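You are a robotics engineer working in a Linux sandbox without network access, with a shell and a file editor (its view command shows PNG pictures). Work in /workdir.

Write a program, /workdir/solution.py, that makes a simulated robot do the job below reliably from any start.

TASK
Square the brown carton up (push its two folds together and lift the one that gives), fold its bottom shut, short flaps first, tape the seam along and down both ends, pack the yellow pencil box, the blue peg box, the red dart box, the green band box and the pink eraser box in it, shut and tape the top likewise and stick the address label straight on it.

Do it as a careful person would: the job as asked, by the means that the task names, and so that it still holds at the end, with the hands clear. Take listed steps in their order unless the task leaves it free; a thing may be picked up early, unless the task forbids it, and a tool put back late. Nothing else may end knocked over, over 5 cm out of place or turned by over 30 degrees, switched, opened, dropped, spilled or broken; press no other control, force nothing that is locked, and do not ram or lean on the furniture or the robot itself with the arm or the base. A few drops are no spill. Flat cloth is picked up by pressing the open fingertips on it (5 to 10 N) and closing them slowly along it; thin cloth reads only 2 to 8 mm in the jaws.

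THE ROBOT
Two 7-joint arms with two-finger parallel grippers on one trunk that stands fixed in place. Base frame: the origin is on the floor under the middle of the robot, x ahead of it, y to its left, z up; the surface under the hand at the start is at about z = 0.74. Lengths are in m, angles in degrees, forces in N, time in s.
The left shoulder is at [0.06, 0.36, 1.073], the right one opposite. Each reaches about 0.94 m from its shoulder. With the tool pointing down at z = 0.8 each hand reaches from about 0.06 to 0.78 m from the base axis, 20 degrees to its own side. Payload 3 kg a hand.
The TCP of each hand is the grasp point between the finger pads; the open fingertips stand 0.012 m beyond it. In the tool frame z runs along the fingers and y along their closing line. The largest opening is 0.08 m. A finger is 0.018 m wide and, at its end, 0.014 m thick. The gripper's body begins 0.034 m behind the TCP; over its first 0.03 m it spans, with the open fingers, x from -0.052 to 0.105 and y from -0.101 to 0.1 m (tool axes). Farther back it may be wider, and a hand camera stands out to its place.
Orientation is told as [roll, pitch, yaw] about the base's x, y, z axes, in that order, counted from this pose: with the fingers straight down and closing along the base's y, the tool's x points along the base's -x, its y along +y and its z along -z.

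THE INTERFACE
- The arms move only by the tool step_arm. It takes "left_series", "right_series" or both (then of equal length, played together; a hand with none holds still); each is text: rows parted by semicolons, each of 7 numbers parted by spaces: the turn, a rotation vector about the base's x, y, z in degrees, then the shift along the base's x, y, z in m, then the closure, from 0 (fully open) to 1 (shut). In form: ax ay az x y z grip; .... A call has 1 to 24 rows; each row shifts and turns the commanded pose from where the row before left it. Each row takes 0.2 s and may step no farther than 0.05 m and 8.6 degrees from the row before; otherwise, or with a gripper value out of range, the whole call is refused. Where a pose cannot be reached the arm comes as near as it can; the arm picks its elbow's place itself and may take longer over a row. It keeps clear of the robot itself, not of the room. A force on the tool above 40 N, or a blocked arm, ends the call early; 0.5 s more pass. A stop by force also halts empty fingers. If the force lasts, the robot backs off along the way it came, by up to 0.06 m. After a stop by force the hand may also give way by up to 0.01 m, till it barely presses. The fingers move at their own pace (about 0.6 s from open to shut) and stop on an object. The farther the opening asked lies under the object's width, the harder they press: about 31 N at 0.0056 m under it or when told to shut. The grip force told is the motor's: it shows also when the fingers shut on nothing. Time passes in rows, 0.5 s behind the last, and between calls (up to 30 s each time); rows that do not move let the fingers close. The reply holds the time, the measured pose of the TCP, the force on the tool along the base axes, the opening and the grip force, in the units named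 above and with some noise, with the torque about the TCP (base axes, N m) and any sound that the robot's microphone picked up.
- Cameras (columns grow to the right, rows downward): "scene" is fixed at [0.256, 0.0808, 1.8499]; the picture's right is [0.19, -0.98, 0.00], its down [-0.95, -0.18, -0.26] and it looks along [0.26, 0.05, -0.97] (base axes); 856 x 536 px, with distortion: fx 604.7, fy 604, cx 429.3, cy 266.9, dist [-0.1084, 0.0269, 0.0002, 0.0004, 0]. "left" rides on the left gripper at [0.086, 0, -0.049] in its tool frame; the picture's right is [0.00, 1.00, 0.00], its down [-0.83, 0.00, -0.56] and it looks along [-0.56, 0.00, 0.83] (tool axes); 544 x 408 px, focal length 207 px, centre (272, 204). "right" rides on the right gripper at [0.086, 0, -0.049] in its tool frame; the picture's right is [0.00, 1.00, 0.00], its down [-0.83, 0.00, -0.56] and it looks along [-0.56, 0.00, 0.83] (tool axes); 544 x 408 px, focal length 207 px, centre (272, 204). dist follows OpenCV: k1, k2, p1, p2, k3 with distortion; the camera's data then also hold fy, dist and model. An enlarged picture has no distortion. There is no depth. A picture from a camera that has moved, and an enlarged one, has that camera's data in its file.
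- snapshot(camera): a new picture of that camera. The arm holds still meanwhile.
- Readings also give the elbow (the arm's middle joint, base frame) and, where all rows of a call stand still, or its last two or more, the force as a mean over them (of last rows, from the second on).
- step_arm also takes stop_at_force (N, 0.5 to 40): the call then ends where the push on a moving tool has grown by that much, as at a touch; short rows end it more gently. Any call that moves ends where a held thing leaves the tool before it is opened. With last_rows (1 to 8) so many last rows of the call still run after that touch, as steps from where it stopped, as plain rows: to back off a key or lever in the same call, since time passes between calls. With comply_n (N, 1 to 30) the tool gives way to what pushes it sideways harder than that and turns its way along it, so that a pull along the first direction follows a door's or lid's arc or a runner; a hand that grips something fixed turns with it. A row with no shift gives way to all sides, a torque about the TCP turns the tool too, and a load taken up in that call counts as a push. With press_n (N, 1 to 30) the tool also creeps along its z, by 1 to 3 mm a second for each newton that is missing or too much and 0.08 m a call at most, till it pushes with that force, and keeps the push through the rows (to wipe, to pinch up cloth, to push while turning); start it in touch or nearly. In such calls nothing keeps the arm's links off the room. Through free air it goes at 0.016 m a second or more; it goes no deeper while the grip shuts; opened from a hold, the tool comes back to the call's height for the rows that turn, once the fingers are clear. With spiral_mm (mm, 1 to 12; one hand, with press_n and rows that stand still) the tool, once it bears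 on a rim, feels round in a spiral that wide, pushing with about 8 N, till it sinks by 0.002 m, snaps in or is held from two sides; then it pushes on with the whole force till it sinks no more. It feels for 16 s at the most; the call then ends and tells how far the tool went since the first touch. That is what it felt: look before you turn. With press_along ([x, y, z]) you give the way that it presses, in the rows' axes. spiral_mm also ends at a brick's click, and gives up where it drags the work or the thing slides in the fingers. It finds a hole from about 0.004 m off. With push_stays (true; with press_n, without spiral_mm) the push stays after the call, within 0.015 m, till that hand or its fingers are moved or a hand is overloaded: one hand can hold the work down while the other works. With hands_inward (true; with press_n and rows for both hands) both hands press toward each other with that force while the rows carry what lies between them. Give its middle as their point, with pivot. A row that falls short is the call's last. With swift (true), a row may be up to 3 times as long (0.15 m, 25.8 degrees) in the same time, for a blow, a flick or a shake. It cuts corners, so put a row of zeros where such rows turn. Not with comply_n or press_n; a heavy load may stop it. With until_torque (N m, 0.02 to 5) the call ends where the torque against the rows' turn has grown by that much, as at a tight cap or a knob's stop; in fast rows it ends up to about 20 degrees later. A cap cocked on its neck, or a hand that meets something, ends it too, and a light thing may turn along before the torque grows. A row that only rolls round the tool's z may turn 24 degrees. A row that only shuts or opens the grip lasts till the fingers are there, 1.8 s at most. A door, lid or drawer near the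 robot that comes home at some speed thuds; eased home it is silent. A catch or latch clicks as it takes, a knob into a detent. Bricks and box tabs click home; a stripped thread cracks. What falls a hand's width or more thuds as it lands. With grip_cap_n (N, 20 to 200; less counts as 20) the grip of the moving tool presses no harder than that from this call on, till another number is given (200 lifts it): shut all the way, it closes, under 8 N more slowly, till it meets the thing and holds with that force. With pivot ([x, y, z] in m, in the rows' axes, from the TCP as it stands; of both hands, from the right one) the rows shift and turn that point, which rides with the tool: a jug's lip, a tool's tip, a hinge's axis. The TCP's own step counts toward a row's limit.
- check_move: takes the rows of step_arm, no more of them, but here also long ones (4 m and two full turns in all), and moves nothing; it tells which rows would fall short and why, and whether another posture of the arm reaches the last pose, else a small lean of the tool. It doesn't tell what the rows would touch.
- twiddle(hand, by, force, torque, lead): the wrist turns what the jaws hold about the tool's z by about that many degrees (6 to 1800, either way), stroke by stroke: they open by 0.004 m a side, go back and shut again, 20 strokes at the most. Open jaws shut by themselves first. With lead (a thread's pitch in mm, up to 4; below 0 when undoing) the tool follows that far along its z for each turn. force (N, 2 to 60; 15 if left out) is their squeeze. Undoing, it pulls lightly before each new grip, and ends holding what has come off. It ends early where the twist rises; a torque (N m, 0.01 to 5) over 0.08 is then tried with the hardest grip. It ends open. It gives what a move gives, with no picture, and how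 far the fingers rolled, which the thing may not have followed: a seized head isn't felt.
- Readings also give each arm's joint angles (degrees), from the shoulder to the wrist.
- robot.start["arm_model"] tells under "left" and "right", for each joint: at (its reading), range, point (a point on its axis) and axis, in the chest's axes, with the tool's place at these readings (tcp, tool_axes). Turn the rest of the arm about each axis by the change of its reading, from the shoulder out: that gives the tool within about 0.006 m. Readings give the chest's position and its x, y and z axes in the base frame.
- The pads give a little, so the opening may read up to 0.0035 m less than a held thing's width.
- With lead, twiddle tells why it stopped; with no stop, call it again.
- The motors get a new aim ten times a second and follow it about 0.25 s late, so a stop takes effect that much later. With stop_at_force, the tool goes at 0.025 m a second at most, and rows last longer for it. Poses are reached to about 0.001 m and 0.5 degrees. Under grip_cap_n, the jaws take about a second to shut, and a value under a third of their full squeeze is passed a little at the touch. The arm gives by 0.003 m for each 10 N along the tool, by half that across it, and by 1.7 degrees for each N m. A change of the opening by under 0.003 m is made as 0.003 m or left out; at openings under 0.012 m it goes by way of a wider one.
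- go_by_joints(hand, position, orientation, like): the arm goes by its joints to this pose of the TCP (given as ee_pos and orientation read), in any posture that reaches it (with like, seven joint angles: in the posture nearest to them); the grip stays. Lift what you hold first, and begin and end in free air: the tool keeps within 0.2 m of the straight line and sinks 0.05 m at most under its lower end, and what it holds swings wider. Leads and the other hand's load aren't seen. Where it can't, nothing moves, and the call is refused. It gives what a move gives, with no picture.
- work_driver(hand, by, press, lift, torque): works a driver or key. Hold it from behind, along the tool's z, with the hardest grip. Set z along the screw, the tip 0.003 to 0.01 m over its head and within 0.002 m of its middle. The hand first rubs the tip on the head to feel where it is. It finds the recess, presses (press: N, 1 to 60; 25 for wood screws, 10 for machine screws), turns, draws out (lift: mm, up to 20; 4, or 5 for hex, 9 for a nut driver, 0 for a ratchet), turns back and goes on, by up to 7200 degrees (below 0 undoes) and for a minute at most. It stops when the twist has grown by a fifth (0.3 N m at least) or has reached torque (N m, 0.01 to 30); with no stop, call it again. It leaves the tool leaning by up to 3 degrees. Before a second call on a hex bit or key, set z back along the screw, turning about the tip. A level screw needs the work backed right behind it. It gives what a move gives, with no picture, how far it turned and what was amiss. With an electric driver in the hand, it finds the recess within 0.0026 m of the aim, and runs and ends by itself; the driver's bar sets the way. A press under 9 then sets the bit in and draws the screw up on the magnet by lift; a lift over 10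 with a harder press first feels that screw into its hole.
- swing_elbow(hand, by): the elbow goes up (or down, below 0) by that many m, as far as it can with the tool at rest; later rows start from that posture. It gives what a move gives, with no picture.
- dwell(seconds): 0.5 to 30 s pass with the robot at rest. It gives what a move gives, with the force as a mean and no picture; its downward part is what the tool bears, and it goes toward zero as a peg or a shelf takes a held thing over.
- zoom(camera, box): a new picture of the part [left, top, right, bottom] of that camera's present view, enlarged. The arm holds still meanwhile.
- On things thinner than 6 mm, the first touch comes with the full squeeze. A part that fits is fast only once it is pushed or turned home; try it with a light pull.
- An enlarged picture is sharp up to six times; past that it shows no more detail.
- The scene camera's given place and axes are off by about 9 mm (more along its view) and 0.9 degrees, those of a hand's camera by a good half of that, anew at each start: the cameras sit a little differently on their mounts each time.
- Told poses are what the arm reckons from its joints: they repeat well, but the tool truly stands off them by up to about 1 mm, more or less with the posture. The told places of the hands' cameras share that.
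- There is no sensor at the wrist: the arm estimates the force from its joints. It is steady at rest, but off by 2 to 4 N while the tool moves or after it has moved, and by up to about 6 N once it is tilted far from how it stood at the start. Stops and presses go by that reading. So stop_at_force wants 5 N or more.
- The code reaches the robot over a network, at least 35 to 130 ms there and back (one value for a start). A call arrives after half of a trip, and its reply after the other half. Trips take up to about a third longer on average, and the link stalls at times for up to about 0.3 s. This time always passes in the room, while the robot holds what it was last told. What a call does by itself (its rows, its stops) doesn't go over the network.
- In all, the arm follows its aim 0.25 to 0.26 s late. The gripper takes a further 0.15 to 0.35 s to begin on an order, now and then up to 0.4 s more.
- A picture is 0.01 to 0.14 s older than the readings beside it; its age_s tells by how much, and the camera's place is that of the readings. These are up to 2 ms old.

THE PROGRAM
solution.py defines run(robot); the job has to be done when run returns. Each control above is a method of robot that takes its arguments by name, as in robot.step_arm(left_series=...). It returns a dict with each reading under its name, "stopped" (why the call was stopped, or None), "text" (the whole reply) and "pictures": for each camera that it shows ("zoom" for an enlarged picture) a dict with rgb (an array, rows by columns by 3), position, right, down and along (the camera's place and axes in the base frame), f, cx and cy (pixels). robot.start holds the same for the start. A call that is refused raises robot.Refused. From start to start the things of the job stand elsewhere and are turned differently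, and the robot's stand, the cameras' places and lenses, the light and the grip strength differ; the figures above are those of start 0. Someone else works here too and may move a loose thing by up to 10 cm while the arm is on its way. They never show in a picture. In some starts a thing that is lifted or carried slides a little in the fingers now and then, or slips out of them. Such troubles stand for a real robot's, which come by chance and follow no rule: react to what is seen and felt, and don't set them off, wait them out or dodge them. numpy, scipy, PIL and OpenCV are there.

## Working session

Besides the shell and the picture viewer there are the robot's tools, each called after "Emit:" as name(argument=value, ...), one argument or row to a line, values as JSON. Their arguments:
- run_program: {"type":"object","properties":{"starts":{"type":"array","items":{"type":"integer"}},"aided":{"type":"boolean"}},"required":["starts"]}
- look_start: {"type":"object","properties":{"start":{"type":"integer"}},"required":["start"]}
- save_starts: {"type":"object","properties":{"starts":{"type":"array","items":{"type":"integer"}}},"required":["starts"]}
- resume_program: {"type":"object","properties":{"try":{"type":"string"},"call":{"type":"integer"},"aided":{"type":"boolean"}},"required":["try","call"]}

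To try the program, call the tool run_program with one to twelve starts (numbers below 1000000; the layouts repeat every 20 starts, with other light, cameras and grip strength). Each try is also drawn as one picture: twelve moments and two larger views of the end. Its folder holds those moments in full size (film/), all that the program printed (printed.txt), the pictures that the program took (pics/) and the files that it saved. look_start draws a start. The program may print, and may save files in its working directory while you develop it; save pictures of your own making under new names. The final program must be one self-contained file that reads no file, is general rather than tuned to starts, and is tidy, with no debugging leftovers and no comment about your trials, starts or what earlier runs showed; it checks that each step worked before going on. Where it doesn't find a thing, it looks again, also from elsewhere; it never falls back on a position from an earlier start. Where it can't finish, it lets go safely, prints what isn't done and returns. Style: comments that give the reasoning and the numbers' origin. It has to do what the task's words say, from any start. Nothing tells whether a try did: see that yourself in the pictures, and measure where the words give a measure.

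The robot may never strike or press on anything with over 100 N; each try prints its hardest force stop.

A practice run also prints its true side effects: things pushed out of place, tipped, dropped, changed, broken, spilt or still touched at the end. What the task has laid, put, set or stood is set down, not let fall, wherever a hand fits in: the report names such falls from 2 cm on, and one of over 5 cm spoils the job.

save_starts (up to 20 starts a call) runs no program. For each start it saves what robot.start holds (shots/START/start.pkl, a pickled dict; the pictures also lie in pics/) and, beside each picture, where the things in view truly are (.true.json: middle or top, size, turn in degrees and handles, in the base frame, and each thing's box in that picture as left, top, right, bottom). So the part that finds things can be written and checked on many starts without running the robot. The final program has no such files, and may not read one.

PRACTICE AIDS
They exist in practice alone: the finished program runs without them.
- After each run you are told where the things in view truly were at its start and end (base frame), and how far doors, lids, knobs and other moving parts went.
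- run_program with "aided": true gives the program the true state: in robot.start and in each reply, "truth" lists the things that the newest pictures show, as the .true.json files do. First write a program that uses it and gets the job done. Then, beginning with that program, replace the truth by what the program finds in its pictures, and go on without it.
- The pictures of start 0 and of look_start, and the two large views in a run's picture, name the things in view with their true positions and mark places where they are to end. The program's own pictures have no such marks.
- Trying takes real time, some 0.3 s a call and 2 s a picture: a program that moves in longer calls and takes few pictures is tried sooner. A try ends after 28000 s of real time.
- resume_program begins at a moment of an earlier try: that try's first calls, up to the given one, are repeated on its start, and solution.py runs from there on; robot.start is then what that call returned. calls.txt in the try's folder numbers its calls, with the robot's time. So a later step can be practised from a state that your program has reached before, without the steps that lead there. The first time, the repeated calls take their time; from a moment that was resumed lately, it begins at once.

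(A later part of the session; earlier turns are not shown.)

Emit:
run_program(
  starts=[228,229,230,231,232,233,234,235,236,237],
)

```text
start 228: the program ran to its end; ended at 906 s after 505 calls; force stops 0; side effects: none; picture: runs/141_start228/film.png
truly, at the start (base frame, m): brown carton middle [0.478, 0.02, 0.742], turned -90.0 degrees; yellow pencil box middle [0.41, 0.441, 0.754], turned 4.0 degrees; brown carton inside top [0.438, 0.02, 0.813], turned -90.0 degrees; blue peg box middle [0.413, 0.356, 0.76], turned 4.0 degrees; red dart box middle [0.422, 0.272, 0.755], turned 4.0 degrees; green band box middle [0.521, 0.415, 0.761], turned 4.0 degrees; pink eraser box middle [0.528, 0.315, 0.757], turned 4.0 degrees; address label middle [0.522, -0.485, 0.815], turned -90.0 degrees; grey stock tray middle [0.463, 0.36, 0.746], turned 4.0 degrees; brown carton back wall middle [0.478, -0.12, 0.751], turned to 178.0 degrees (shut 90.0, open 0.0); brown carton left wall middle [0.478, 0.05, 0.748], turned to 2.0 degrees (shut 90.0, open 0.0); brown carton back top flap middle [0.559, -0.12, 0.751], turned to 0.0 degrees (shut 90.0, open 0.0); brown carton back bottom flap middle [0.397, -0.12, 0.751], turned to 0.0 degrees (shut 90.0, open 0.0); brown carton front top flap middle [0.559, 0.02, 0.742], turned to 0.0 degrees (shut 90.0, open 0.0); brown carton left top flap middle [0.555, 0.05, 0.748], turned to 0.0 degrees (shut 90.0, open 0.0); brown carton front bottom flap middle [0.397, 0.02, 0.742], turned to 0.0 degrees (shut 90.0, open 0.0)
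truly, at the end (base frame, m): brown carton middle [0.474, 0.121, 0.787], turned -3.0 degrees; pink eraser box middle [0.424, 0.051, 0.782], turned -93.0 degrees; address label middle [0.473, 0.024, 0.836], turned -93.0 degrees; label feeder middle [0.548, -0.485, 0.777], turned -90.0 degrees; red tape gun middle [0.505, -0.325, 0.769], turned -1.0 degrees; grey stock tray middle [0.463, 0.36, 0.746], turned 4.0 degrees; brown carton front top flap middle [0.472, 0.086, 0.833], turned to 90.0 degrees (shut 90.0, open 0.0); brown carton left top flap middle [0.404, 0.053, 0.829], turned to 89.7 degrees (shut 90.0, open 0.0); brown carton right top flap middle [0.537, 0.046, 0.829], turned to 89.7 degrees (shut 90.0, open 0.0); brown carton back top flap middle [0.469, 0.014, 0.833], turned to 89.9 degrees (shut 90.0, open 0.0); brown carton left wall middle [0.369, 0.055, 0.787], turned to 89.7 degrees (shut 90.0, open 0.0); brown carton front bottom flap middle [0.472, 0.086, 0.742], turned to 90.0 degrees (shut 90.0, open 0.0); brown carton right wall middle [0.572, 0.044, 0.787], turned to 89.7 degrees (shut 90.0, open 0.0)
truly, parts that move: brown carton back wall turns from 90 (shut) to 0 (open) degrees: 178 at the start, 45 to 178 on the way, 90.3 at the end; brown carton left wall turns from 90 (shut) to 0 (open) degrees: 2 at the start, 2 to 135 on the way, 89.7 at the end; brown carton back top flap turns from 90 (shut) to 0 (open) degrees: 0 at the start, -0.7 to 90.1 on the way, 89.9 at the end; brown carton back bottom flap turns from 90 (shut) to 0 (open) degrees: 0 at the start, -1.5 to 90.1 on the way, 90 at the end; brown carton front top flap turns from 90 (shut) to 0 (open) degrees: 0 at the start, 0 to 90 on the way, 90 at the end; brown carton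 left top flap turns from 90 (shut) to 0 (open) degrees: 0 at the start, 0 to 109.1 on the way, 89.7 at the end; brown carton front bottom flap turns from 90 (shut) to 0 (open) degrees: 0 at the start, -1.3 to 90.1 on the way, 90 at the end; brown carton left bottom flap turns from 90 (shut) to 0 (open) degrees: 0 at the start, 0 to 108.2 on the way, 89.7 at the end
Could not pack the yellow pencil box: the left arm finds no clear way to [0.51 0.05 0.96]
Could not pack the pink eraser box: the pink eraser box has been moved
Done: the carton is packed, taped and labelled.

start 229: the program ran to its end; ended at 815 s after 419 calls; force stops 0; side effects: none; picture: runs/141_start229/film.png
truly, at the start (base frame, m): brown carton middle [0.457, 0.045, 0.742], turned -64.0 degrees; yellow pencil box middle [0.563, 0.292, 0.754], turned -157.0 degrees; brown carton inside top [0.421, 0.028, 0.813], turned -64.0 degrees; blue peg box middle [0.532, 0.372, 0.76], turned -157.0 degrees; red dart box middle [0.496, 0.448, 0.755], turned -157.0 degrees; green band box middle [0.449, 0.281, 0.761], turned -157.0 degrees; pink eraser box middle [0.41, 0.373, 0.757], turned -157.0 degrees; address label middle [0.535, -0.512, 0.815], turned -82.0 degrees; brown carton back wall middle [0.517, -0.081, 0.751], turned to 178.0 degrees (shut 90.0, open 0.0); brown carton back top flap middle [0.591, -0.046, 0.751], turned to 0.0 degrees (shut 90.0, open 0.0); brown carton back bottom flap middle [0.444, -0.116, 0.751], turned to 0.0 degrees (shut 90.0, open 0.0); grey stock tray middle [0.486, 0.352, 0.746], turned -157.0 degrees; red tape gun middle [0.48, -0.313, 0.769], turned -9.0 degrees; brown carton left top flap middle [0.513, 0.106, 0.748], turned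 to 0.0 degrees (shut 90.0, open 0.0); brown carton front top flap middle [0.53, 0.08, 0.742], turned to 0.0 degrees (shut 90.0, open 0.0); brown carton left wall middle [0.443, 0.072, 0.748], turned to 2.0 degrees (shut 90.0, open 0.0)
truly, at the end (base frame, m): brown carton middle [0.48, 0.125, 0.787], turned 0.0 degrees; pink eraser box middle [0.431, 0.052, 0.782], turned 89.0 degrees; address label middle [0.487, 0.029, 0.835], turned -90.0 degrees; red tape gun middle [0.482, -0.32, 0.769], turned -10.0 degrees; label feeder middle [0.561, -0.509, 0.777], turned -82.0 degrees; brown carton front top flap middle [0.48, 0.089, 0.833], turned to 89.9 degrees (shut 90.0, open 0.0); grey stock tray middle [0.486, 0.352, 0.746], turned -157.0 degrees; brown carton left top flap middle [0.414, 0.053, 0.829], turned to 89.7 degrees (shut 90.0, open 0.0); brown carton right top flap middle [0.546, 0.052, 0.829], turned to 89.7 degrees (shut 90.0, open 0.0); brown carton back top flap middle [0.48, 0.017, 0.833], turned to 89.8 degrees (shut 90.0, open 0.0); brown carton left wall middle [0.378, 0.053, 0.787], turned to 89.6 degrees (shut 90.0, open 0.0); brown carton right wall middle [0.582, 0.052, 0.787], turned to 89.6 degrees (shut 90.0, open 0.0); brown carton back wall middle [0.48, -0.019, 0.787], turned to 90.4 degrees (shut 90.0, open 0.0)
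truly, parts that move: brown carton back wall turns from 90 (shut) to 0 (open) degrees: 178 at the start, 45 to 178 on the way, 90.4 at the end; brown carton back top flap turns from 90 (shut) to 0 (open) degrees: 0 at the start, -0.6 to 90.1 on the way, 89.8 at the end; brown carton back bottom flap turns from 90 (shut) to 0 (open) degrees: 0 at the start, -1.5 to 90.2 on the way, 90 at the end; brown carton left top flap turns from 90 (shut) to 0 (open) degrees: 0 at the start, 0 to 108.2 on the way, 89.7 at the end; brown carton front top flap turns from 90 (shut) to 0 (open) degrees: 0 at the start, -0.4 to 90 on the way, 89.9 at the end; brown carton left wall turns from 90 (shut) to 0 (open) degrees: 2 at the start, 2 to 135 on the way, 89.6 at the end; brown carton left bottom flap turns from 90 (shut) to 0 (open) degrees: 0 at the start, 0 to 109.1 on the way, 89.7 at the end; brown carton front bottom flap turns from 90 (shut) to 0 (open) degrees: 0 at the start, -1.2 to 90.1 on the way, 90 at the end
Done: the carton is packed, taped and labelled.

start 230: the program ran to its end; ended at 875 s after 453 calls; force stops 0; side effects: none; picture: runs/141_start230/film.png
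truly, at the start (base frame, m): brown carton middle [0.442, 0.122, 0.742], turned -98.0 degrees; yellow pencil box middle [0.605, 0.3, 0.754], turned 178.0 degrees; brown carton inside top [0.403, 0.128, 0.813], turned -98.0 degrees; blue peg box middle [0.612, 0.385, 0.76], turned 178.0 degrees; red dart box middle [0.612, 0.47, 0.755], turned 178.0 degrees; green band box middle [0.498, 0.34, 0.761], turned 178.0 degrees; pink eraser box middle [0.502, 0.44, 0.757], turned 178.0 degrees; address label middle [0.403, -0.458, 0.815], turned -105.0 degrees; brown carton back top flap middle [0.502, -0.028, 0.751], turned to 0.0 degrees (shut 90.0, open 0.0); brown carton back wall middle [0.422, -0.016, 0.751], turned to 178.0 degrees (shut 90.0, open 0.0); grey stock tray middle [0.562, 0.387, 0.746], turned 178.0 degrees; brown carton back bottom flap middle [0.341, -0.005, 0.751], turned to 0.0 degrees (shut 90.0, open 0.0); carton leaflet middle [0.728, -0.013, 0.873], turned -88.0 degrees; red tape gun middle [0.438, -0.26, 0.769], turned 6.0 degrees; brown carton front top flap middle [0.523, 0.11, 0.742], turned to 0.0 degrees (shut 90.0, open 0.0); brown carton left top flap middle [0.523, 0.141, 0.748], turned to 0.0 degrees (shut 90.0, open 0.0)
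truly, at the end (base frame, m): brown carton middle [0.433, 0.121, 0.787], turned 0.0 degrees; pink eraser box middle [0.381, 0.051, 0.782], turned 91.0 degrees; address label middle [0.44, 0.023, 0.835], turned -91.0 degrees; label feeder middle [0.43, -0.465, 0.777], turned -105.0 degrees; brown carton front top flap middle [0.433, 0.085, 0.833], turned to 90.0 degrees (shut 90.0, open 0.0); red tape gun middle [0.438, -0.253, 0.769], turned 6.0 degrees; grey stock tray middle [0.562, 0.387, 0.746], turned 178.0 degrees; brown carton right top flap middle [0.499, 0.049, 0.829], turned to 89.7 degrees (shut 90.0, open 0.0); brown carton left top flap middle [0.366, 0.05, 0.829], turned to 89.7 degrees (shut 90.0, open 0.0); brown carton back top flap middle [0.433, 0.013, 0.833], turned to 90.0 degrees (shut 90.0, open 0.0); brown carton right wall middle [0.534, 0.049, 0.787], turned to 89.8 degrees (shut 90.0, open 0.0); brown carton left wall middle [0.331, 0.05, 0.787], turned to 89.8 degrees (shut 90.0, open 0.0); orange t-shirt middle [0.744, -0.494, 0.776], its own corners (two of the hem, then the upper outer ends) [[0.748, -0.573, 0.745], [0.74, -0.501, 0.745], [0.842, -0.444, 0.745], [0.667, -0.549, 0.745]], the middle of its top edge [0.767, -0.41, 0.749], 20% lying open; white washing tub middle [0.753, -0.497, 0.78], turned 0.0 degrees
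truly, parts that move: brown carton back top flap turns from 90 (shut) to 0 (open) degrees: 0 at the start, 0 to 90.1 on the way, 90 at the end; brown carton back wall turns from 90 (shut) to 0 (open) degrees: 178 at the start, 45 to 178 on the way, 90.2 at the end; brown carton back bottom flap turns from 90 (shut) to 0 (open) degrees: 0 at the start, -1.5 to 90.1 on the way, 90 at the end; brown carton front top flap turns from 90 (shut) to 0 (open) degrees: 0 at the start, -0.2 to 90.1 on the way, 90 at the end; brown carton left top flap turns from 90 (shut) to 0 (open) degrees: 0 at the start, 0 to 109.3 on the way, 89.7 at the end; brown carton left wall turns from 90 (shut) to 0 (open) degrees: 2 at the start, 2 to 135 on the way, 89.8 at the end; brown carton left bottom flap turns from 90 (shut) to 0 (open) degrees: 0 at the start, 0 to 109.2 on the way, 89.7 at the end; brown carton right top flap turns from 90 (shut) to 0 (open) degrees: -0 at the start, -0 to 109.4 on the way, 89.7 at the end
Done: the carton is packed, taped and labelled.

start 231: the program ran to its end; ended at 946 s after 517 calls; force stops 0; side effects: none; picture: runs/141_start231/film.png
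truly, at the start (base frame, m): brown carton middle [0.445, 0.065, 0.742], turned -50.0 degrees; yellow pencil box middle [0.645, 0.355, 0.754], turned -102.0 degrees; brown carton inside top [0.415, 0.039, 0.813], turned -50.0 degrees; blue peg box middle [0.562, 0.376, 0.76], turned -102.0 degrees; red dart box middle [0.479, 0.391, 0.755], turned -102.0 degrees; green band box middle [0.588, 0.256, 0.761], turned -102.0 degrees; pink eraser box middle [0.49, 0.277, 0.757], turned -102.0 degrees; address label middle [0.484, -0.485, 0.815], turned -77.0 degrees; brown carton back wall middle [0.536, -0.042, 0.751], turned to 178.0 degrees (shut 90.0, open 0.0); brown carton back bottom flap middle [0.474, -0.094, 0.751], turned to 0.0 degrees (shut 90.0, open 0.0); brown carton back top flap middle [0.598, 0.011, 0.751], turned to 0.0 degrees (shut 90.0, open 0.0); brown carton front bottom flap middle [0.384, 0.012, 0.742], turned to 0.0 degrees (shut 90.0, open 0.0); brown carton left wall middle [0.426, 0.088, 0.748], turned to 2.0 degrees (shut 90.0, open 0.0); brown carton front top flap middle [0.507, 0.118, 0.742], turned to 0.0 degrees (shut 90.0, open 0.0); brown carton left bottom flap middle [0.367, 0.037, 0.748], turned to 0.0 degrees (shut 90.0, open 0.0); brown carton left top flap middle [0.485, 0.138, 0.748], turned to 0.0 degrees (shut 90.0, open 0.0)
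truly, at the end (base frame, m): brown carton middle [0.497, 0.12, 0.787], turned -3.0 degrees; pink eraser box middle [0.445, 0.05, 0.782], turned -93.0 degrees; address label middle [0.495, 0.026, 0.836], turned -93.0 degrees; label feeder middle [0.509, -0.479, 0.777], turned -77.0 degrees; red tape gun middle [0.494, -0.311, 0.769], turned 0.0 degrees; brown carton front top flap middle [0.495, 0.085, 0.833], turned to 89.9 degrees (shut 90.0, open 0.0); grey stock tray middle [0.552, 0.327, 0.746], turned -102.0 degrees; brown carton left top flap middle [0.427, 0.052, 0.829], turned to 89.7 degrees (shut 90.0, open 0.0); brown carton right top flap middle [0.559, 0.045, 0.829], turned to 89.7 degrees (shut 90.0, open 0.0); brown carton back top flap middle [0.491, 0.012, 0.833], turned to 89.9 degrees (shut 90.0, open 0.0); brown carton left wall middle [0.391, 0.054, 0.787], turned to 89.6 degrees (shut 90.0, open 0.0); brown carton front bottom flap middle [0.495, 0.084, 0.742], turned to 90.0 degrees (shut 90.0, open 0.0); brown carton right wall middle [0.595, 0.043, 0.787], turned to 89.6 degrees (shut 90.0, open 0.0)
truly, parts that move: brown carton back wall turns from 90 (shut) to 0 (open) degrees: 178 at the start, 45 to 178 on the way, 90.4 at the end; brown carton back bottom flap turns from 90 (shut) to 0 (open) degrees: 0 at the start, -1.5 to 90.1 on the way, 90 at the end; brown carton back top flap turns from 90 (shut) to 0 (open) degrees: 0 at the start, -0.4 to 90.2 on the way, 89.9 at the end; brown carton front bottom flap turns from 90 (shut) to 0 (open) degrees: 0 at the start, -1.1 to 90.1 on the way, 90 at the end; brown carton left wall turns from 90 (shut) to 0 (open) degrees: 2 at the start, 2 to 135 on the way, 89.6 at the end; brown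 carton front top flap turns from 90 (shut) to 0 (open) degrees: 0 at the start, -0.3 to 90 on the way, 89.9 at the end; brown carton left bottom flap turns from 90 (shut) to 0 (open) degrees: 0 at the start, 0 to 108.4 on the way, 89.7 at the end; brown carton left top flap turns from 90 (shut) to 0 (open) degrees: 0 at the start, 0 to 108.8 on the way, 89.7 at the end
Could not tape the top: the tape gun has slipped out of the fingers
Done: the carton is packed, taped and labelled.

start 232: the program ran to its end; ended at 852 s after 462 calls; force stops 0; side effects: none; picture: runs/141_start232/film.png
truly, at the start (base frame, m): brown carton middle [0.521, 0.04, 0.742], turned -64.0 degrees; yellow pencil box middle [0.53, 0.258, 0.754], turned 135.0 degrees; brown carton inside top [0.485, 0.022, 0.813], turned -64.0 degrees; blue peg box middle [0.592, 0.316, 0.76], turned 135.0 degrees; red dart box middle [0.65, 0.379, 0.755], turned 135.0 degrees; green band box middle [0.477, 0.359, 0.761], turned 135.0 degrees; pink eraser box middle [0.547, 0.43, 0.757], turned 135.0 degrees; address label middle [0.492, -0.468, 0.815], turned -101.0 degrees; brown carton back bottom flap middle [0.51, -0.122, 0.751], turned to 0.0 degrees (shut 90.0, open 0.0); grey stock tray middle [0.556, 0.351, 0.746], turned 135.0 degrees; brown carton front bottom flap middle [0.448, 0.004, 0.742], turned to 0.0 degrees (shut 90.0, open 0.0); brown carton left bottom flap middle [0.438, 0.033, 0.748], turned to 0.0 degrees (shut 90.0, open 0.0); brown carton back wall middle [0.582, -0.086, 0.751], turned to 178.0 degrees (shut 90.0, open 0.0); brown carton left wall middle [0.507, 0.067, 0.748], turned to 2.0 degrees (shut 90.0, open 0.0); brown carton back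 top flap middle [0.655, -0.05, 0.751], turned to 0.0 degrees (shut 90.0, open 0.0); brown carton left top flap middle [0.577, 0.101, 0.748], turned to 0.0 degrees (shut 90.0, open 0.0)
truly, at the end (base frame, m): brown carton middle [0.5, 0.123, 0.787], turned -2.0 degrees; brown carton inside top [0.497, 0.051, 0.748], turned -2.0 degrees; pink eraser box middle [0.449, 0.056, 0.782], turned 84.0 degrees; address label middle [0.501, 0.024, 0.835], turned -94.0 degrees; label feeder middle [0.518, -0.473, 0.777], turned -101.0 degrees; red tape gun middle [0.51, -0.309, 0.769], turned -6.0 degrees; brown carton front top flap middle [0.498, 0.087, 0.833], turned to 90.1 degrees (shut 90.0, open 0.0); grey stock tray middle [0.556, 0.351, 0.746], turned 135.0 degrees; brown carton left top flap middle [0.431, 0.053, 0.829], turned to 89.7 degrees (shut 90.0, open 0.0); brown carton right top flap middle [0.563, 0.048, 0.829], turned to 89.7 degrees (shut 90.0, open 0.0); brown carton back top flap middle [0.496, 0.015, 0.833], turned to 90.0 degrees (shut 90.0, open 0.0); brown carton left wall middle [0.396, 0.055, 0.787], turned to 89.6 degrees (shut 90.0, open 0.0); brown carton front bottom flap middle [0.498, 0.087, 0.742], turned to 90.0 degrees (shut 90.0, open 0.0); brown carton right wall middle [0.599, 0.047, 0.787], turned to 89.6 degrees (shut 90.0, open 0.0)
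truly, parts that move: brown carton back bottom flap turns from 90 (shut) to 0 (open) degrees: 0 at the start, -1.5 to 90.1 on the way, 90 at the end; brown carton front bottom flap turns from 90 (shut) to 0 (open) degrees: 0 at the start, -1.2 to 90.1 on the way, 90 at the end; brown carton left bottom flap turns from 90 (shut) to 0 (open) degrees: 0 at the start, 0 to 109.3 on the way, 89.7 at the end; brown carton back wall turns from 90 (shut) to 0 (open) degrees: 178 at the start, 45 to 178 on the way, 90.4 at the end; brown carton left wall turns from 90 (shut) to 0 (open) degrees: 2 at the start, 2 to 135 on the way, 89.6 at the end; brown carton back top flap turns from 90 (shut) to 0 (open) degrees: 0 at the start, 0 to 90.2 on the way, 90 at the end; brown carton left top flap turns from 90 (shut) to 0 (open) degrees: 0 at the start, 0 to 108.7 on the way, 89.7 at the end; brown carton front top flap turns from 90 (shut) to 0 (open) degrees: 0 at the start, -0.3 to 90.2 on the way, 90.1 at the end
Done: the carton is packed, taped and labelled.

start 233: the program ran to its end; ended at 846 s after 448 calls; force stops 0; side effects: none; picture: runs/141_start233/film.png
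truly, at the start (base frame, m): brown carton middle [0.528, 0.043, 0.742], turned -107.0 degrees; yellow pencil box middle [0.638, 0.316, 0.754], turned -155.0 degrees; brown carton inside top [0.49, 0.055, 0.813], turned -107.0 degrees; blue peg box middle [0.605, 0.394, 0.76], turned -155.0 degrees; red dart box middle [0.565, 0.469, 0.755], turned -155.0 degrees; green band box middle [0.525, 0.301, 0.761], turned -155.0 degrees; pink eraser box middle [0.482, 0.391, 0.757], turned -155.0 degrees; address label middle [0.537, -0.5, 0.815], turned -92.0 degrees; brown carton back wall middle [0.488, -0.091, 0.751], turned to 178.0 degrees (shut 90.0, open 0.0); brown carton back top flap middle [0.566, -0.114, 0.751], turned to 0.0 degrees (shut 90.0, open 0.0); brown carton right top flap middle [0.554, -0.142, 0.744], turned to -0.0 degrees (shut 90.0, open 0.0); brown carton right wall middle [0.479, -0.12, 0.744], turned to 2.0 degrees (shut 90.0, open 0.0); brown carton back bottom flap middle [0.41, -0.067, 0.751], turned to 0.0 degrees (shut 90.0, open 0.0); brown carton right bottom flap middle [0.405, -0.097, 0.744], turned to -0.0 degrees (shut 90.0, open 0.0); red tape gun middle [0.564, -0.296, 0.769], turned -8.0 degrees; grey stock tray middle [0.559, 0.372, 0.746], turned -155.0 degrees
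truly, at the end (base frame, m): brown carton middle [0.522, 0.122, 0.787], turned -4.0 degrees; pink eraser box middle [0.473, 0.055, 0.782], turned 85.0 degrees; address label middle [0.519, 0.025, 0.835], turned -94.0 degrees; label feeder middle [0.563, -0.501, 0.777], turned -92.0 degrees; brown carton front top flap middle [0.519, 0.086, 0.833], turned to 90.0 degrees (shut 90.0, open 0.0); grey stock tray middle [0.559, 0.372, 0.746], turned -155.0 degrees; red tape gun middle [0.565, -0.297, 0.769], turned -9.0 degrees; brown carton left top flap middle [0.451, 0.056, 0.829], turned to 89.7 degrees (shut 90.0, open 0.0); brown carton left wall middle [0.415, 0.058, 0.787], turned to 89.7 degrees (shut 90.0, open 0.0); brown carton right top flap middle [0.583, 0.045, 0.829], turned to 89.7 degrees (shut 90.0, open 0.0); brown carton back top flap middle [0.514, 0.014, 0.833], turned to 90.0 degrees (shut 90.0, open 0.0); brown carton right wall middle [0.618, 0.042, 0.787], turned to 89.7 degrees (shut 90.0, open 0.0)
truly, parts that move: brown carton back wall turns from 90 (shut) to 0 (open) degrees: 178 at the start, 45 to 178 on the way, 90.3 at the end; brown carton back top flap turns from 90 (shut) to 0 (open) degrees: 0 at the start, -0.6 to 90.2 on the way, 90 at the end; brown carton right top flap turns from 90 (shut) to 0 (open) degrees: -0 at the start, -0 to 109.2 on the way, 89.7 at the end; brown carton right wall turns from 90 (shut) to 0 (open) degrees: 2 at the start, 2 to 135 on the way, 89.7 at the end; brown carton back bottom flap turns from 90 (shut) to 0 (open) degrees: 0 at the start, -1.5 to 90 on the way, 90 at the end; brown carton right bottom flap turns from 90 (shut) to 0 (open) degrees: -0 at the start, -0 to 107.9 on the way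, 89.7 at the end; brown carton left bottom flap turns from 90 (shut) to 0 (open) degrees: 0 at the start, 0 to 109.5 on the way, 89.7 at the end; brown carton front bottom flap turns from 90 (shut) to 0 (open) degrees: 0 at the start, -1.2 to 90.1 on the way, 90 at the end
Done: the carton is packed, taped and labelled.

start 234: the program ran to its end; ended at 803 s after 430 calls; force stops 0; side effects: none; picture: runs/141_start234/film.png
truly, at the start (base frame, m): yellow pencil box middle [0.45, 0.35, 0.754], turned 51.0 degrees; brown carton inside top [0.521, 0.047, 0.813], turned -107.0 degrees; blue peg box middle [0.515, 0.295, 0.76], turned 51.0 degrees; red dart box middle [0.583, 0.244, 0.755], turned 51.0 degrees; green band box middle [0.545, 0.414, 0.761], turned 51.0 degrees; pink eraser box middle [0.624, 0.351, 0.757], turned 51.0 degrees; address label middle [0.528, -0.517, 0.815], turned -97.0 degrees; brown carton back top flap middle [0.595, -0.123, 0.751], turned to 0.0 degrees (shut 90.0, open 0.0); red tape gun middle [0.555, -0.32, 0.769], turned 8.0 degrees; brown carton back wall middle [0.517, -0.099, 0.751], turned to 178.0 degrees (shut 90.0, open 0.0); brown carton front top flap middle [0.636, 0.011, 0.742], turned to 0.0 degrees (shut 90.0, open 0.0); grey stock tray middle [0.546, 0.334, 0.746], turned 51.0 degrees; brown carton back bottom flap middle [0.439, -0.074, 0.751], turned to 0.0 degrees (shut 90.0, open 0.0); brown carton left top flap middle [0.642, 0.041, 0.748], turned to 0.0 degrees (shut 90.0, open 0.0); brown carton left wall middle [0.568, 0.064, 0.748], turned to 2.0 degrees (shut 90.0, open 0.0); carton leaflet middle [0.88, 0.011, 0.873], turned -84.0 degrees
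truly, at the end (base frame, m): brown carton middle [0.514, 0.122, 0.787], turned -2.0 degrees; pink eraser box middle [0.463, 0.051, 0.782], turned 88.0 degrees; address label middle [0.519, 0.029, 0.835], turned -92.0 degrees; label feeder middle [0.554, -0.52, 0.777], turned -97.0 degrees; brown carton front top flap middle [0.513, 0.086, 0.833], turned to 90.1 degrees (shut 90.0, open 0.0); grey stock tray middle [0.546, 0.334, 0.746], turned 52.0 degrees; red tape gun middle [0.556, -0.317, 0.769], turned 8.0 degrees; brown carton left top flap middle [0.446, 0.052, 0.829], turned to 89.7 degrees (shut 90.0, open 0.0); brown carton right top flap middle [0.578, 0.048, 0.829], turned to 89.7 degrees (shut 90.0, open 0.0); brown carton back top flap middle [0.511, 0.014, 0.833], turned to 90.1 degrees (shut 90.0, open 0.0); brown carton left wall middle [0.41, 0.053, 0.787], turned to 89.7 degrees (shut 90.0, open 0.0); brown carton front bottom flap middle [0.513, 0.086, 0.742], turned to 90.0 degrees (shut 90.0, open 0.0); brown carton right wall middle [0.614, 0.047, 0.787], turned to 89.7 degrees (shut 90.0, open 0.0)
truly, parts that move: brown carton back top flap turns from 90 (shut) to 0 (open) degrees: 0 at the start, -0.1 to 90.2 on the way, 90.1 at the end; brown carton back wall turns from 90 (shut) to 0 (open) degrees: 178 at the start, 45 to 178 on the way, 90.3 at the end; brown carton front top flap turns from 90 (shut) to 0 (open) degrees: 0 at the start, -0.3 to 90.2 on the way, 90.1 at the end; brown carton back bottom flap turns from 90 (shut) to 0 (open) degrees: 0 at the start, -0.6 to 90.1 on the way, 90 at the end; brown carton left top flap turns from 90 (shut) to 0 (open) degrees: 0 at the start, 0 to 109.1 on the way, 89.7 at the end; brown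 carton left wall turns from 90 (shut) to 0 (open) degrees: 2 at the start, 2 to 135 on the way, 89.7 at the end; brown carton left bottom flap turns from 90 (shut) to 0 (open) degrees: 0 at the start, 0 to 108.6 on the way, 89.7 at the end; brown carton front bottom flap turns from 90 (shut) to 0 (open) degrees: 0 at the start, -1.2 to 90.1 on the way, 90 at the end
Done: the carton is packed, taped and labelled.

start 235: the program ran to its end; ended at 878 s after 465 calls; force stops 0; side effects: none; picture: runs/141_start235/film.png
truly, at the start (base frame, m): brown carton middle [0.46, 0.11, 0.742], turned -77.0 degrees; yellow pencil box middle [0.495, 0.463, 0.754], turned 25.0 degrees; brown carton inside top [0.422, 0.101, 0.813], turned -77.0 degrees; blue peg box middle [0.528, 0.385, 0.76], turned 25.0 degrees; red dart box middle [0.567, 0.309, 0.755], turned 25.0 degrees; green band box middle [0.609, 0.477, 0.761], turned 25.0 degrees; pink eraser box middle [0.651, 0.387, 0.757], turned 25.0 degrees; address label middle [0.496, -0.434, 0.815], turned -89.0 degrees; brown carton back wall middle [0.492, -0.027, 0.751], turned to 178.0 degrees (shut 90.0, open 0.0); brown carton back bottom flap middle [0.413, -0.045, 0.751], turned to 0.0 degrees (shut 90.0, open 0.0); brown carton back top flap middle [0.571, -0.008, 0.751], turned to 0.0 degrees (shut 90.0, open 0.0); grey stock tray middle [0.574, 0.406, 0.746], turned 25.0 degrees; red tape gun middle [0.516, -0.241, 0.769], turned -3.0 degrees; brown carton front bottom flap middle [0.381, 0.091, 0.742], turned to 0.0 degrees (shut 90.0, open 0.0); brown carton left wall middle [0.453, 0.139, 0.748], turned to 2.0 degrees (shut 90.0, open 0.0); brown carton front top flap middle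 [0.539, 0.128, 0.742], turned to 0.0 degrees (shut 90.0, open 0.0)
truly, at the end (base frame, m): brown carton middle [0.47, 0.128, 0.787], turned 0.0 degrees; pink eraser box middle [0.424, 0.055, 0.782], turned -89.0 degrees; address label middle [0.476, 0.032, 0.836], turned -90.0 degrees; label feeder middle [0.522, -0.433, 0.777], turned -89.0 degrees; brown carton front top flap middle [0.47, 0.092, 0.833], turned to 89.8 degrees (shut 90.0, open 0.0); brown carton left top flap middle [0.404, 0.056, 0.829], turned to 89.7 degrees (shut 90.0, open 0.0); grey stock tray middle [0.574, 0.406, 0.746], turned 25.0 degrees; red tape gun middle [0.522, -0.238, 0.769], turned -3.0 degrees; brown carton right top flap middle [0.536, 0.056, 0.829], turned to 89.7 degrees (shut 90.0, open 0.0); brown carton back top flap middle [0.47, 0.02, 0.833], turned to 89.8 degrees (shut 90.0, open 0.0); brown carton left wall middle [0.368, 0.056, 0.787], turned to 89.7 degrees (shut 90.0, open 0.0); brown carton right wall middle [0.572, 0.056, 0.787], turned to 89.7 degrees (shut 90.0, open 0.0); brown carton back wall middle [0.47, -0.016, 0.787], turned to 90.3 degrees (shut 90.0, open 0.0)
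truly, parts that move: brown carton back wall turns from 90 (shut) to 0 (open) degrees: 178 at the start, 45 to 178 on the way, 90.3 at the end; brown carton back bottom flap turns from 90 (shut) to 0 (open) degrees: 0 at the start, -0.2 to 90.2 on the way, 90 at the end; brown carton back top flap turns from 90 (shut) to 0 (open) degrees: 0 at the start, -1.2 to 90 on the way, 89.8 at the end; brown carton front bottom flap turns from 90 (shut) to 0 (open) degrees: 0 at the start, -1.3 to 90.1 on the way, 90 at the end; brown carton left wall turns from 90 (shut) to 0 (open) degrees: 2 at the start, 2 to 135 on the way, 89.7 at the end; brown carton front top flap turns from 90 (shut) to 0 (open) degrees: 0 at the start, -0.2 to 89.9 on the way, 89.8 at the end; brown carton left top flap turns from 90 (shut) to 0 (open) degrees: 0 at the start, 0 to 107.8 on the way, 89.7 at the end; brown carton right wall turns from 90 (shut) to 0 (open) degrees: 2 at the start, 2 to 135 on the way, 89.7 at the end
Done: the carton is packed, taped and labelled.

start 236: the program ran to its end; ended at 861 s after 449 calls; force stops 1, the hardest at 40 N; side effects: none; picture: runs/141_start236/film.png
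truly, at the start (base frame, m): brown carton middle [0.546, 0.042, 0.742], turned -77.0 degrees; yellow pencil box middle [0.582, 0.435, 0.754], turned -9.0 degrees; brown carton inside top [0.507, 0.033, 0.813], turned -77.0 degrees; blue peg box middle [0.565, 0.351, 0.76], turned -9.0 degrees; red dart box middle [0.555, 0.267, 0.755], turned -9.0 degrees; green band box middle [0.684, 0.383, 0.761], turned -9.0 degrees; pink eraser box middle [0.668, 0.284, 0.757], turned -9.0 degrees; address label middle [0.576, -0.446, 0.815], turned -87.0 degrees; grey stock tray middle [0.615, 0.343, 0.746], turned -9.0 degrees; red tape gun middle [0.605, -0.252, 0.769], turned 6.0 degrees; brown carton back top flap middle [0.657, -0.075, 0.751], turned to 0.0 degrees (shut 90.0, open 0.0); brown carton back wall middle [0.578, -0.094, 0.751], turned to 178.0 degrees (shut 90.0, open 0.0); brown carton left wall middle [0.539, 0.071, 0.748], turned to 2.0 degrees (shut 90.0, open 0.0); brown carton left top flap middle [0.614, 0.089, 0.748], turned to 0.0 degrees (shut 90.0, open 0.0); brown carton left bottom flap middle [0.463, 0.053, 0.748], turned to 0.0 degrees (shut 90.0, open 0.0); brown carton back bottom flap middle [0.499, -0.113, 0.751], turned to 0.0 degrees (shut 90.0, open 0.0)
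truly, at the end (base frame, m): brown carton middle [0.531, 0.121, 0.787], turned -4.0 degrees; pink eraser box middle [0.478, 0.051, 0.782], turned -93.0 degrees; address label middle [0.53, 0.026, 0.836], turned -93.0 degrees; label feeder middle [0.602, -0.445, 0.777], turned -87.0 degrees; brown carton front top flap middle [0.528, 0.085, 0.833], turned to 90.0 degrees (shut 90.0, open 0.0); brown carton left top flap middle [0.46, 0.054, 0.829], turned to 89.7 degrees (shut 90.0, open 0.0); grey stock tray middle [0.615, 0.343, 0.746], turned -9.0 degrees; brown carton left wall middle [0.424, 0.057, 0.787], turned to 89.7 degrees (shut 90.0, open 0.0); brown carton right top flap middle [0.592, 0.044, 0.829], turned to 89.7 degrees (shut 90.0, open 0.0); brown carton back top flap middle [0.523, 0.013, 0.833], turned to 89.9 degrees (shut 90.0, open 0.0); red tape gun middle [0.605, -0.246, 0.769], turned 6.0 degrees; brown carton right wall middle [0.627, 0.041, 0.787], turned to 89.7 degrees (shut 90.0, open 0.0)
truly, parts that move: brown carton back top flap turns from 90 (shut) to 0 (open) degrees: 0 at the start, -0.7 to 90.1 on the way, 89.9 at the end; brown carton back wall turns from 90 (shut) to 0 (open) degrees: 178 at the start, 45 to 178 on the way, 90.3 at the end; brown carton left wall turns from 90 (shut) to 0 (open) degrees: 2 at the start, 2 to 135 on the way, 89.7 at the end; brown carton left top flap turns from 90 (shut) to 0 (open) degrees: 0 at the start, 0 to 109.1 on the way, 89.7 at the end; brown carton left bottom flap turns from 90 (shut) to 0 (open) degrees: 0 at the start, 0 to 108.3 on the way, 89.7 at the end; brown carton back bottom flap turns from 90 (shut) to 0 (open) degrees: 0 at the start, -0.7 to 90.1 on the way, 90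 at the end; brown carton front top flap turns from 90 (shut) to 0 (open) degrees: 0 at the start, 0 to 90 on the way, 90 at the end; brown carton front bottom flap turns from 90 (shut) to 0 (open) degrees: 0 at the start, -1.2 to 90.1 on the way, 90 at the end
Done: the carton is packed, taped and labelled.

start 237: the program ran to its end; ended at 804 s after 422 calls; force stops 0; side effects: none; picture: runs/141_start237/film.png
truly, at the start (base frame, m): brown carton middle [0.387, -0.004, 0.742], turned -79.0 degrees; yellow pencil box middle [0.477, 0.444, 0.754], turned -26.0 degrees; brown carton inside top [0.348, -0.011, 0.813], turned -79.0 degrees; blue peg box middle [0.437, 0.369, 0.76], turned -26.0 degrees; red dart box middle [0.402, 0.291, 0.755], turned -26.0 degrees; green band box middle [0.559, 0.365, 0.761], turned -26.0 degrees; pink eraser box middle [0.516, 0.275, 0.757], turned -26.0 degrees; address label middle [0.473, -0.514, 0.815], turned -93.0 degrees; grey stock tray middle [0.482, 0.347, 0.746], turned -26.0 degrees; carton leaflet middle [0.827, 0.0, 0.873], turned -105.0 degrees; brown carton back top flap middle [0.493, -0.127, 0.751], turned to 0.0 degrees (shut 90.0, open 0.0); brown carton front top flap middle [0.467, 0.011, 0.742], turned to 0.0 degrees (shut 90.0, open 0.0); brown carton back wall middle [0.413, -0.142, 0.751], turned to 178.0 degrees (shut 90.0, open 0.0); brown carton left top flap middle [0.458, 0.04, 0.748], turned to 0.0 degrees (shut 90.0, open 0.0); red tape gun middle [0.445, -0.305, 0.769], turned -9.0 degrees; brown carton left wall middle [0.382, 0.026, 0.748], turned to 2.0 degrees (shut 90.0, open 0.0)
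truly, at the end (base frame, m): brown carton middle [0.472, 0.123, 0.787], turned -2.0 degrees; pink eraser box middle [0.422, 0.051, 0.782], turned -92.0 degrees; address label middle [0.473, 0.026, 0.836], turned -93.0 degrees; label feeder middle [0.5, -0.516, 0.777], turned -93.0 degrees; red tape gun middle [0.445, -0.32, 0.769], turned -11.0 degrees; grey stock tray middle [0.482, 0.347, 0.746], turned -26.0 degrees; brown carton front top flap middle [0.471, 0.087, 0.833], turned to 90.0 degrees (shut 90.0, open 0.0); brown carton left top flap middle [0.403, 0.054, 0.829], turned to 89.7 degrees (shut 90.0, open 0.0); brown carton right top flap middle [0.535, 0.048, 0.829], turned to 89.7 degrees (shut 90.0, open 0.0); brown carton back top flap middle [0.468, 0.015, 0.833], turned to 89.9 degrees (shut 90.0, open 0.0); brown carton left wall middle [0.368, 0.055, 0.787], turned to 89.7 degrees (shut 90.0, open 0.0); brown carton front bottom flap middle [0.471, 0.087, 0.742], turned to 90.0 degrees (shut 90.0, open 0.0); brown carton right wall middle [0.571, 0.047, 0.787], turned to 89.7 degrees (shut 90.0, open 0.0); orange t-shirt middle [0.744, -0.544, 0.776], its own corners (two of the hem, then the upper outer ends) [[0.748, -0.623, 0.745], [0.74, -0.551, 0.745], [0.842, -0.495, 0.745], [0.667, -0.599, 0.745]], the middle of its top edge [0.767, -0.46, 0.749], 20% lying open; brown carton back wall middle [0.466, -0.021, 0.787], turned to 90.3 degrees (shut 90.0, open 0.0)
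truly, parts that move: brown carton back top flap turns from 90 (shut) to 0 (open) degrees: 0 at the start, -0.7 to 90.1 on the way, 89.9 at the end; brown carton front top flap turns from 90 (shut) to 0 (open) degrees: 0 at the start, 0 to 90.1 on the way, 90 at the end; brown carton back wall turns from 90 (shut) to 0 (open) degrees: 178 at the start, 45 to 178 on the way, 90.3 at the end; brown carton left top flap turns from 90 (shut) to 0 (open) degrees: 0 at the start, 0 to 109 on the way, 89.7 at the end; brown carton left wall turns from 90 (shut) to 0 (open) degrees: 2 at the start, 2 to 135 on the way, 89.7 at the end; brown carton back bottom flap turns from 90 (shut) to 0 (open) degrees: 0 at the start, -0.4 to 90.1 on the way, 90 at the end; brown carton front bottom flap turns from 90 (shut) to 0 (open) degrees: 0 at the start, -1.2 to 90.1 on the way, 90 at the end; brown carton right wall turns from 90 (shut) to 0 (open) degrees: 2 at the start, 2 to 135 on the way, 89.7 at the end
Done: the carton is packed, taped and labelled.
```

```bash
cd /workdir && cat dev/proof.py && python3 dev/proof.py 141 228 231 && cp pics/m.png pics/m1.png && python3 dev/proof.py 141 232 234 && cp pics/m.png pics/m2.png && python3 dev/proof.py 141 235 237 && cp pics/m.png pics/m3.png; ls runs/141_start228; grep -n -i -E "stop|force" runs/141_start236/calls.txt | cut -c1-260 | head; cat dev/pp.py
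```

```text
# proof.py RUN from to : per try, the bottom's two ends, the packed carton, the top's two ends, the label
import sys,glob,json,cv2,os,numpy as np
sys.path.insert(0,'/workdir/dev'); from pv import sheet,tag
ims=[]
for d in sorted(glob.glob(f'/workdir/runs/{sys.argv[1]}_*'))[int(sys.argv[2]):int(sys.argv[3])]:
    P=[]
    for f in sorted(glob.glob(d+'/pics/*.png'),key=lambda f:int(os.path.basename(f).split('_')[0])):
        if not os.path.exists(f[:-4]+'.json'): continue
        k=json.load(open(f[:-4]+'.json')); k=k.get('camera',k) if isinstance(k.get('camera'),dict) else k
        if 'along' in k: P.append((f,np.array(k['position']),np.array(k['along'])))
    ends=[i for i,(f,p,a) in enumerate(P) if abs(a[2]+.58)<.04 and a[1]<-.25 and min(abs(p[2]-.979),abs(p[2]-1.047))<.012]
    b=[i for i in ends if P[i][1][2]>1.01]; t=[i for i in ends if P[i][1][2]<1.01]
    def pair(L): return [[i for i in L if P[i][2][0]>0][-1],[i for i in L if P[i][2][0]<0][-1]]
    tray=[i for i,(f,p,a) in enumerate(P) if b[-1]<i<t[0] and p[2]<.95 and p[1]>.12]
    for i in pair(b)+[tray[-1]+1]+pair(t)+[len(P)-1]: ims.append(tag(cv2.imread(P[i][0])[...,::-1],d[-3:]+' '+os.path.basename(P[i][0])[:3]))
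sheet(ims,6,280)
calls.txt
film
film.png
pics
printed.txt
solution.py
# montage of an unaided run's pictures: pp.py RUN COLS WIDTH from to
import sys,glob,cv2,os
sys.path.insert(0,'/workdir/dev'); from pv import sheet,tag
d=glob.glob(f'/workdir/runs/{sys.argv[1]}*')[0]; fs=[f for f in sorted(glob.glob(d+'/pics/*.png')) if int(sys.argv[4])<=int(os.path.basename(f).split('_')[0])<=int(sys.argv[5])]
sheet([tag(cv2.imread(f)[...,::-1],os.path.basename(f)[:-4]) for f in fs],int(sys.argv[2]),int(sys.argv[3])); print(len(fs))Traceback (most recent call last):
  File "/workdir/dev/proof.py", line 16, in <module>
    sheet(ims,6,280)
    ~~~~~^^^^^^^^^^^
  File "/workdir/dev/pv.py", line 6, in sheet
    ims=[cv2.resize(i,(W,int(i.shape[0]*W/i.shape[1])),interpolation=cv2.INTER_AREA if W<i.shape[1] else cv2.INTER_CUBIC) for i in ims]; H=max(i.shape[0] for i in ims)
                                                                                                                                           ~~~^^^^^^^^^^^^^^^^^^^^^^^^^
ValueError: max() iterable argument is empty
```

View /workdir/pics/m1.png

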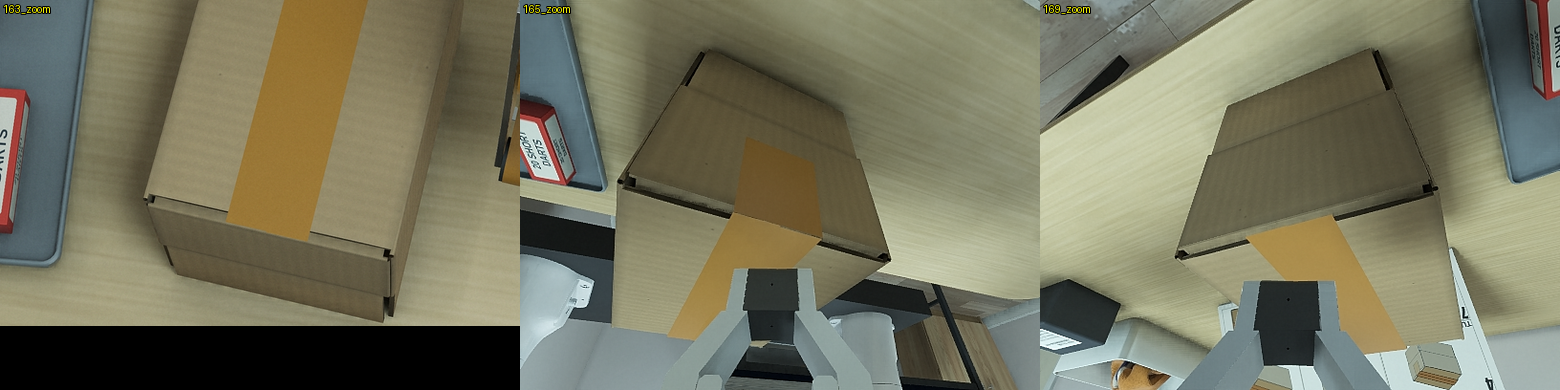

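```bash
cd /workdir && rm -f pics/m1.png pics/m2.png pics/m3.png; python3 dev/proof.py 141 0 4 && cp pics/m.png pics/m1.png; python3 dev/proof.py 141 4 7 && cp pics/m.png pics/m2.png; python3 dev/proof.py 141 7 10 && cp pics/m.png pics/m3.png; ls -la pics/m?.png; head -3 runs/141_start236/calls.txt | cut -c1-300; grep -n -i -E "stopp|force" runs/141_start236/calls.txt | cut -c1-260 | head
```

```text
-rw-r--r-- 1 agent agent 2537398 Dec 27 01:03 pics/m0.png
-rw-r--r-- 1 agent agent 2209026 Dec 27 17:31 pics/m1.png
-rw-r--r-- 1 agent agent 1659859 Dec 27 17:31 pics/m2.png
-rw-r--r-- 1 agent agent 1630647 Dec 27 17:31 pics/m3.png
-rw-r--r-- 1 agent agent 2510537 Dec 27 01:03 pics/m4.png
-rw-r--r-- 1 agent agent 2447879 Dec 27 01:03 pics/m8.png
1 1.1 s dwell
2 3.0 s go_by_joints
3 3.1 s snapshot
```

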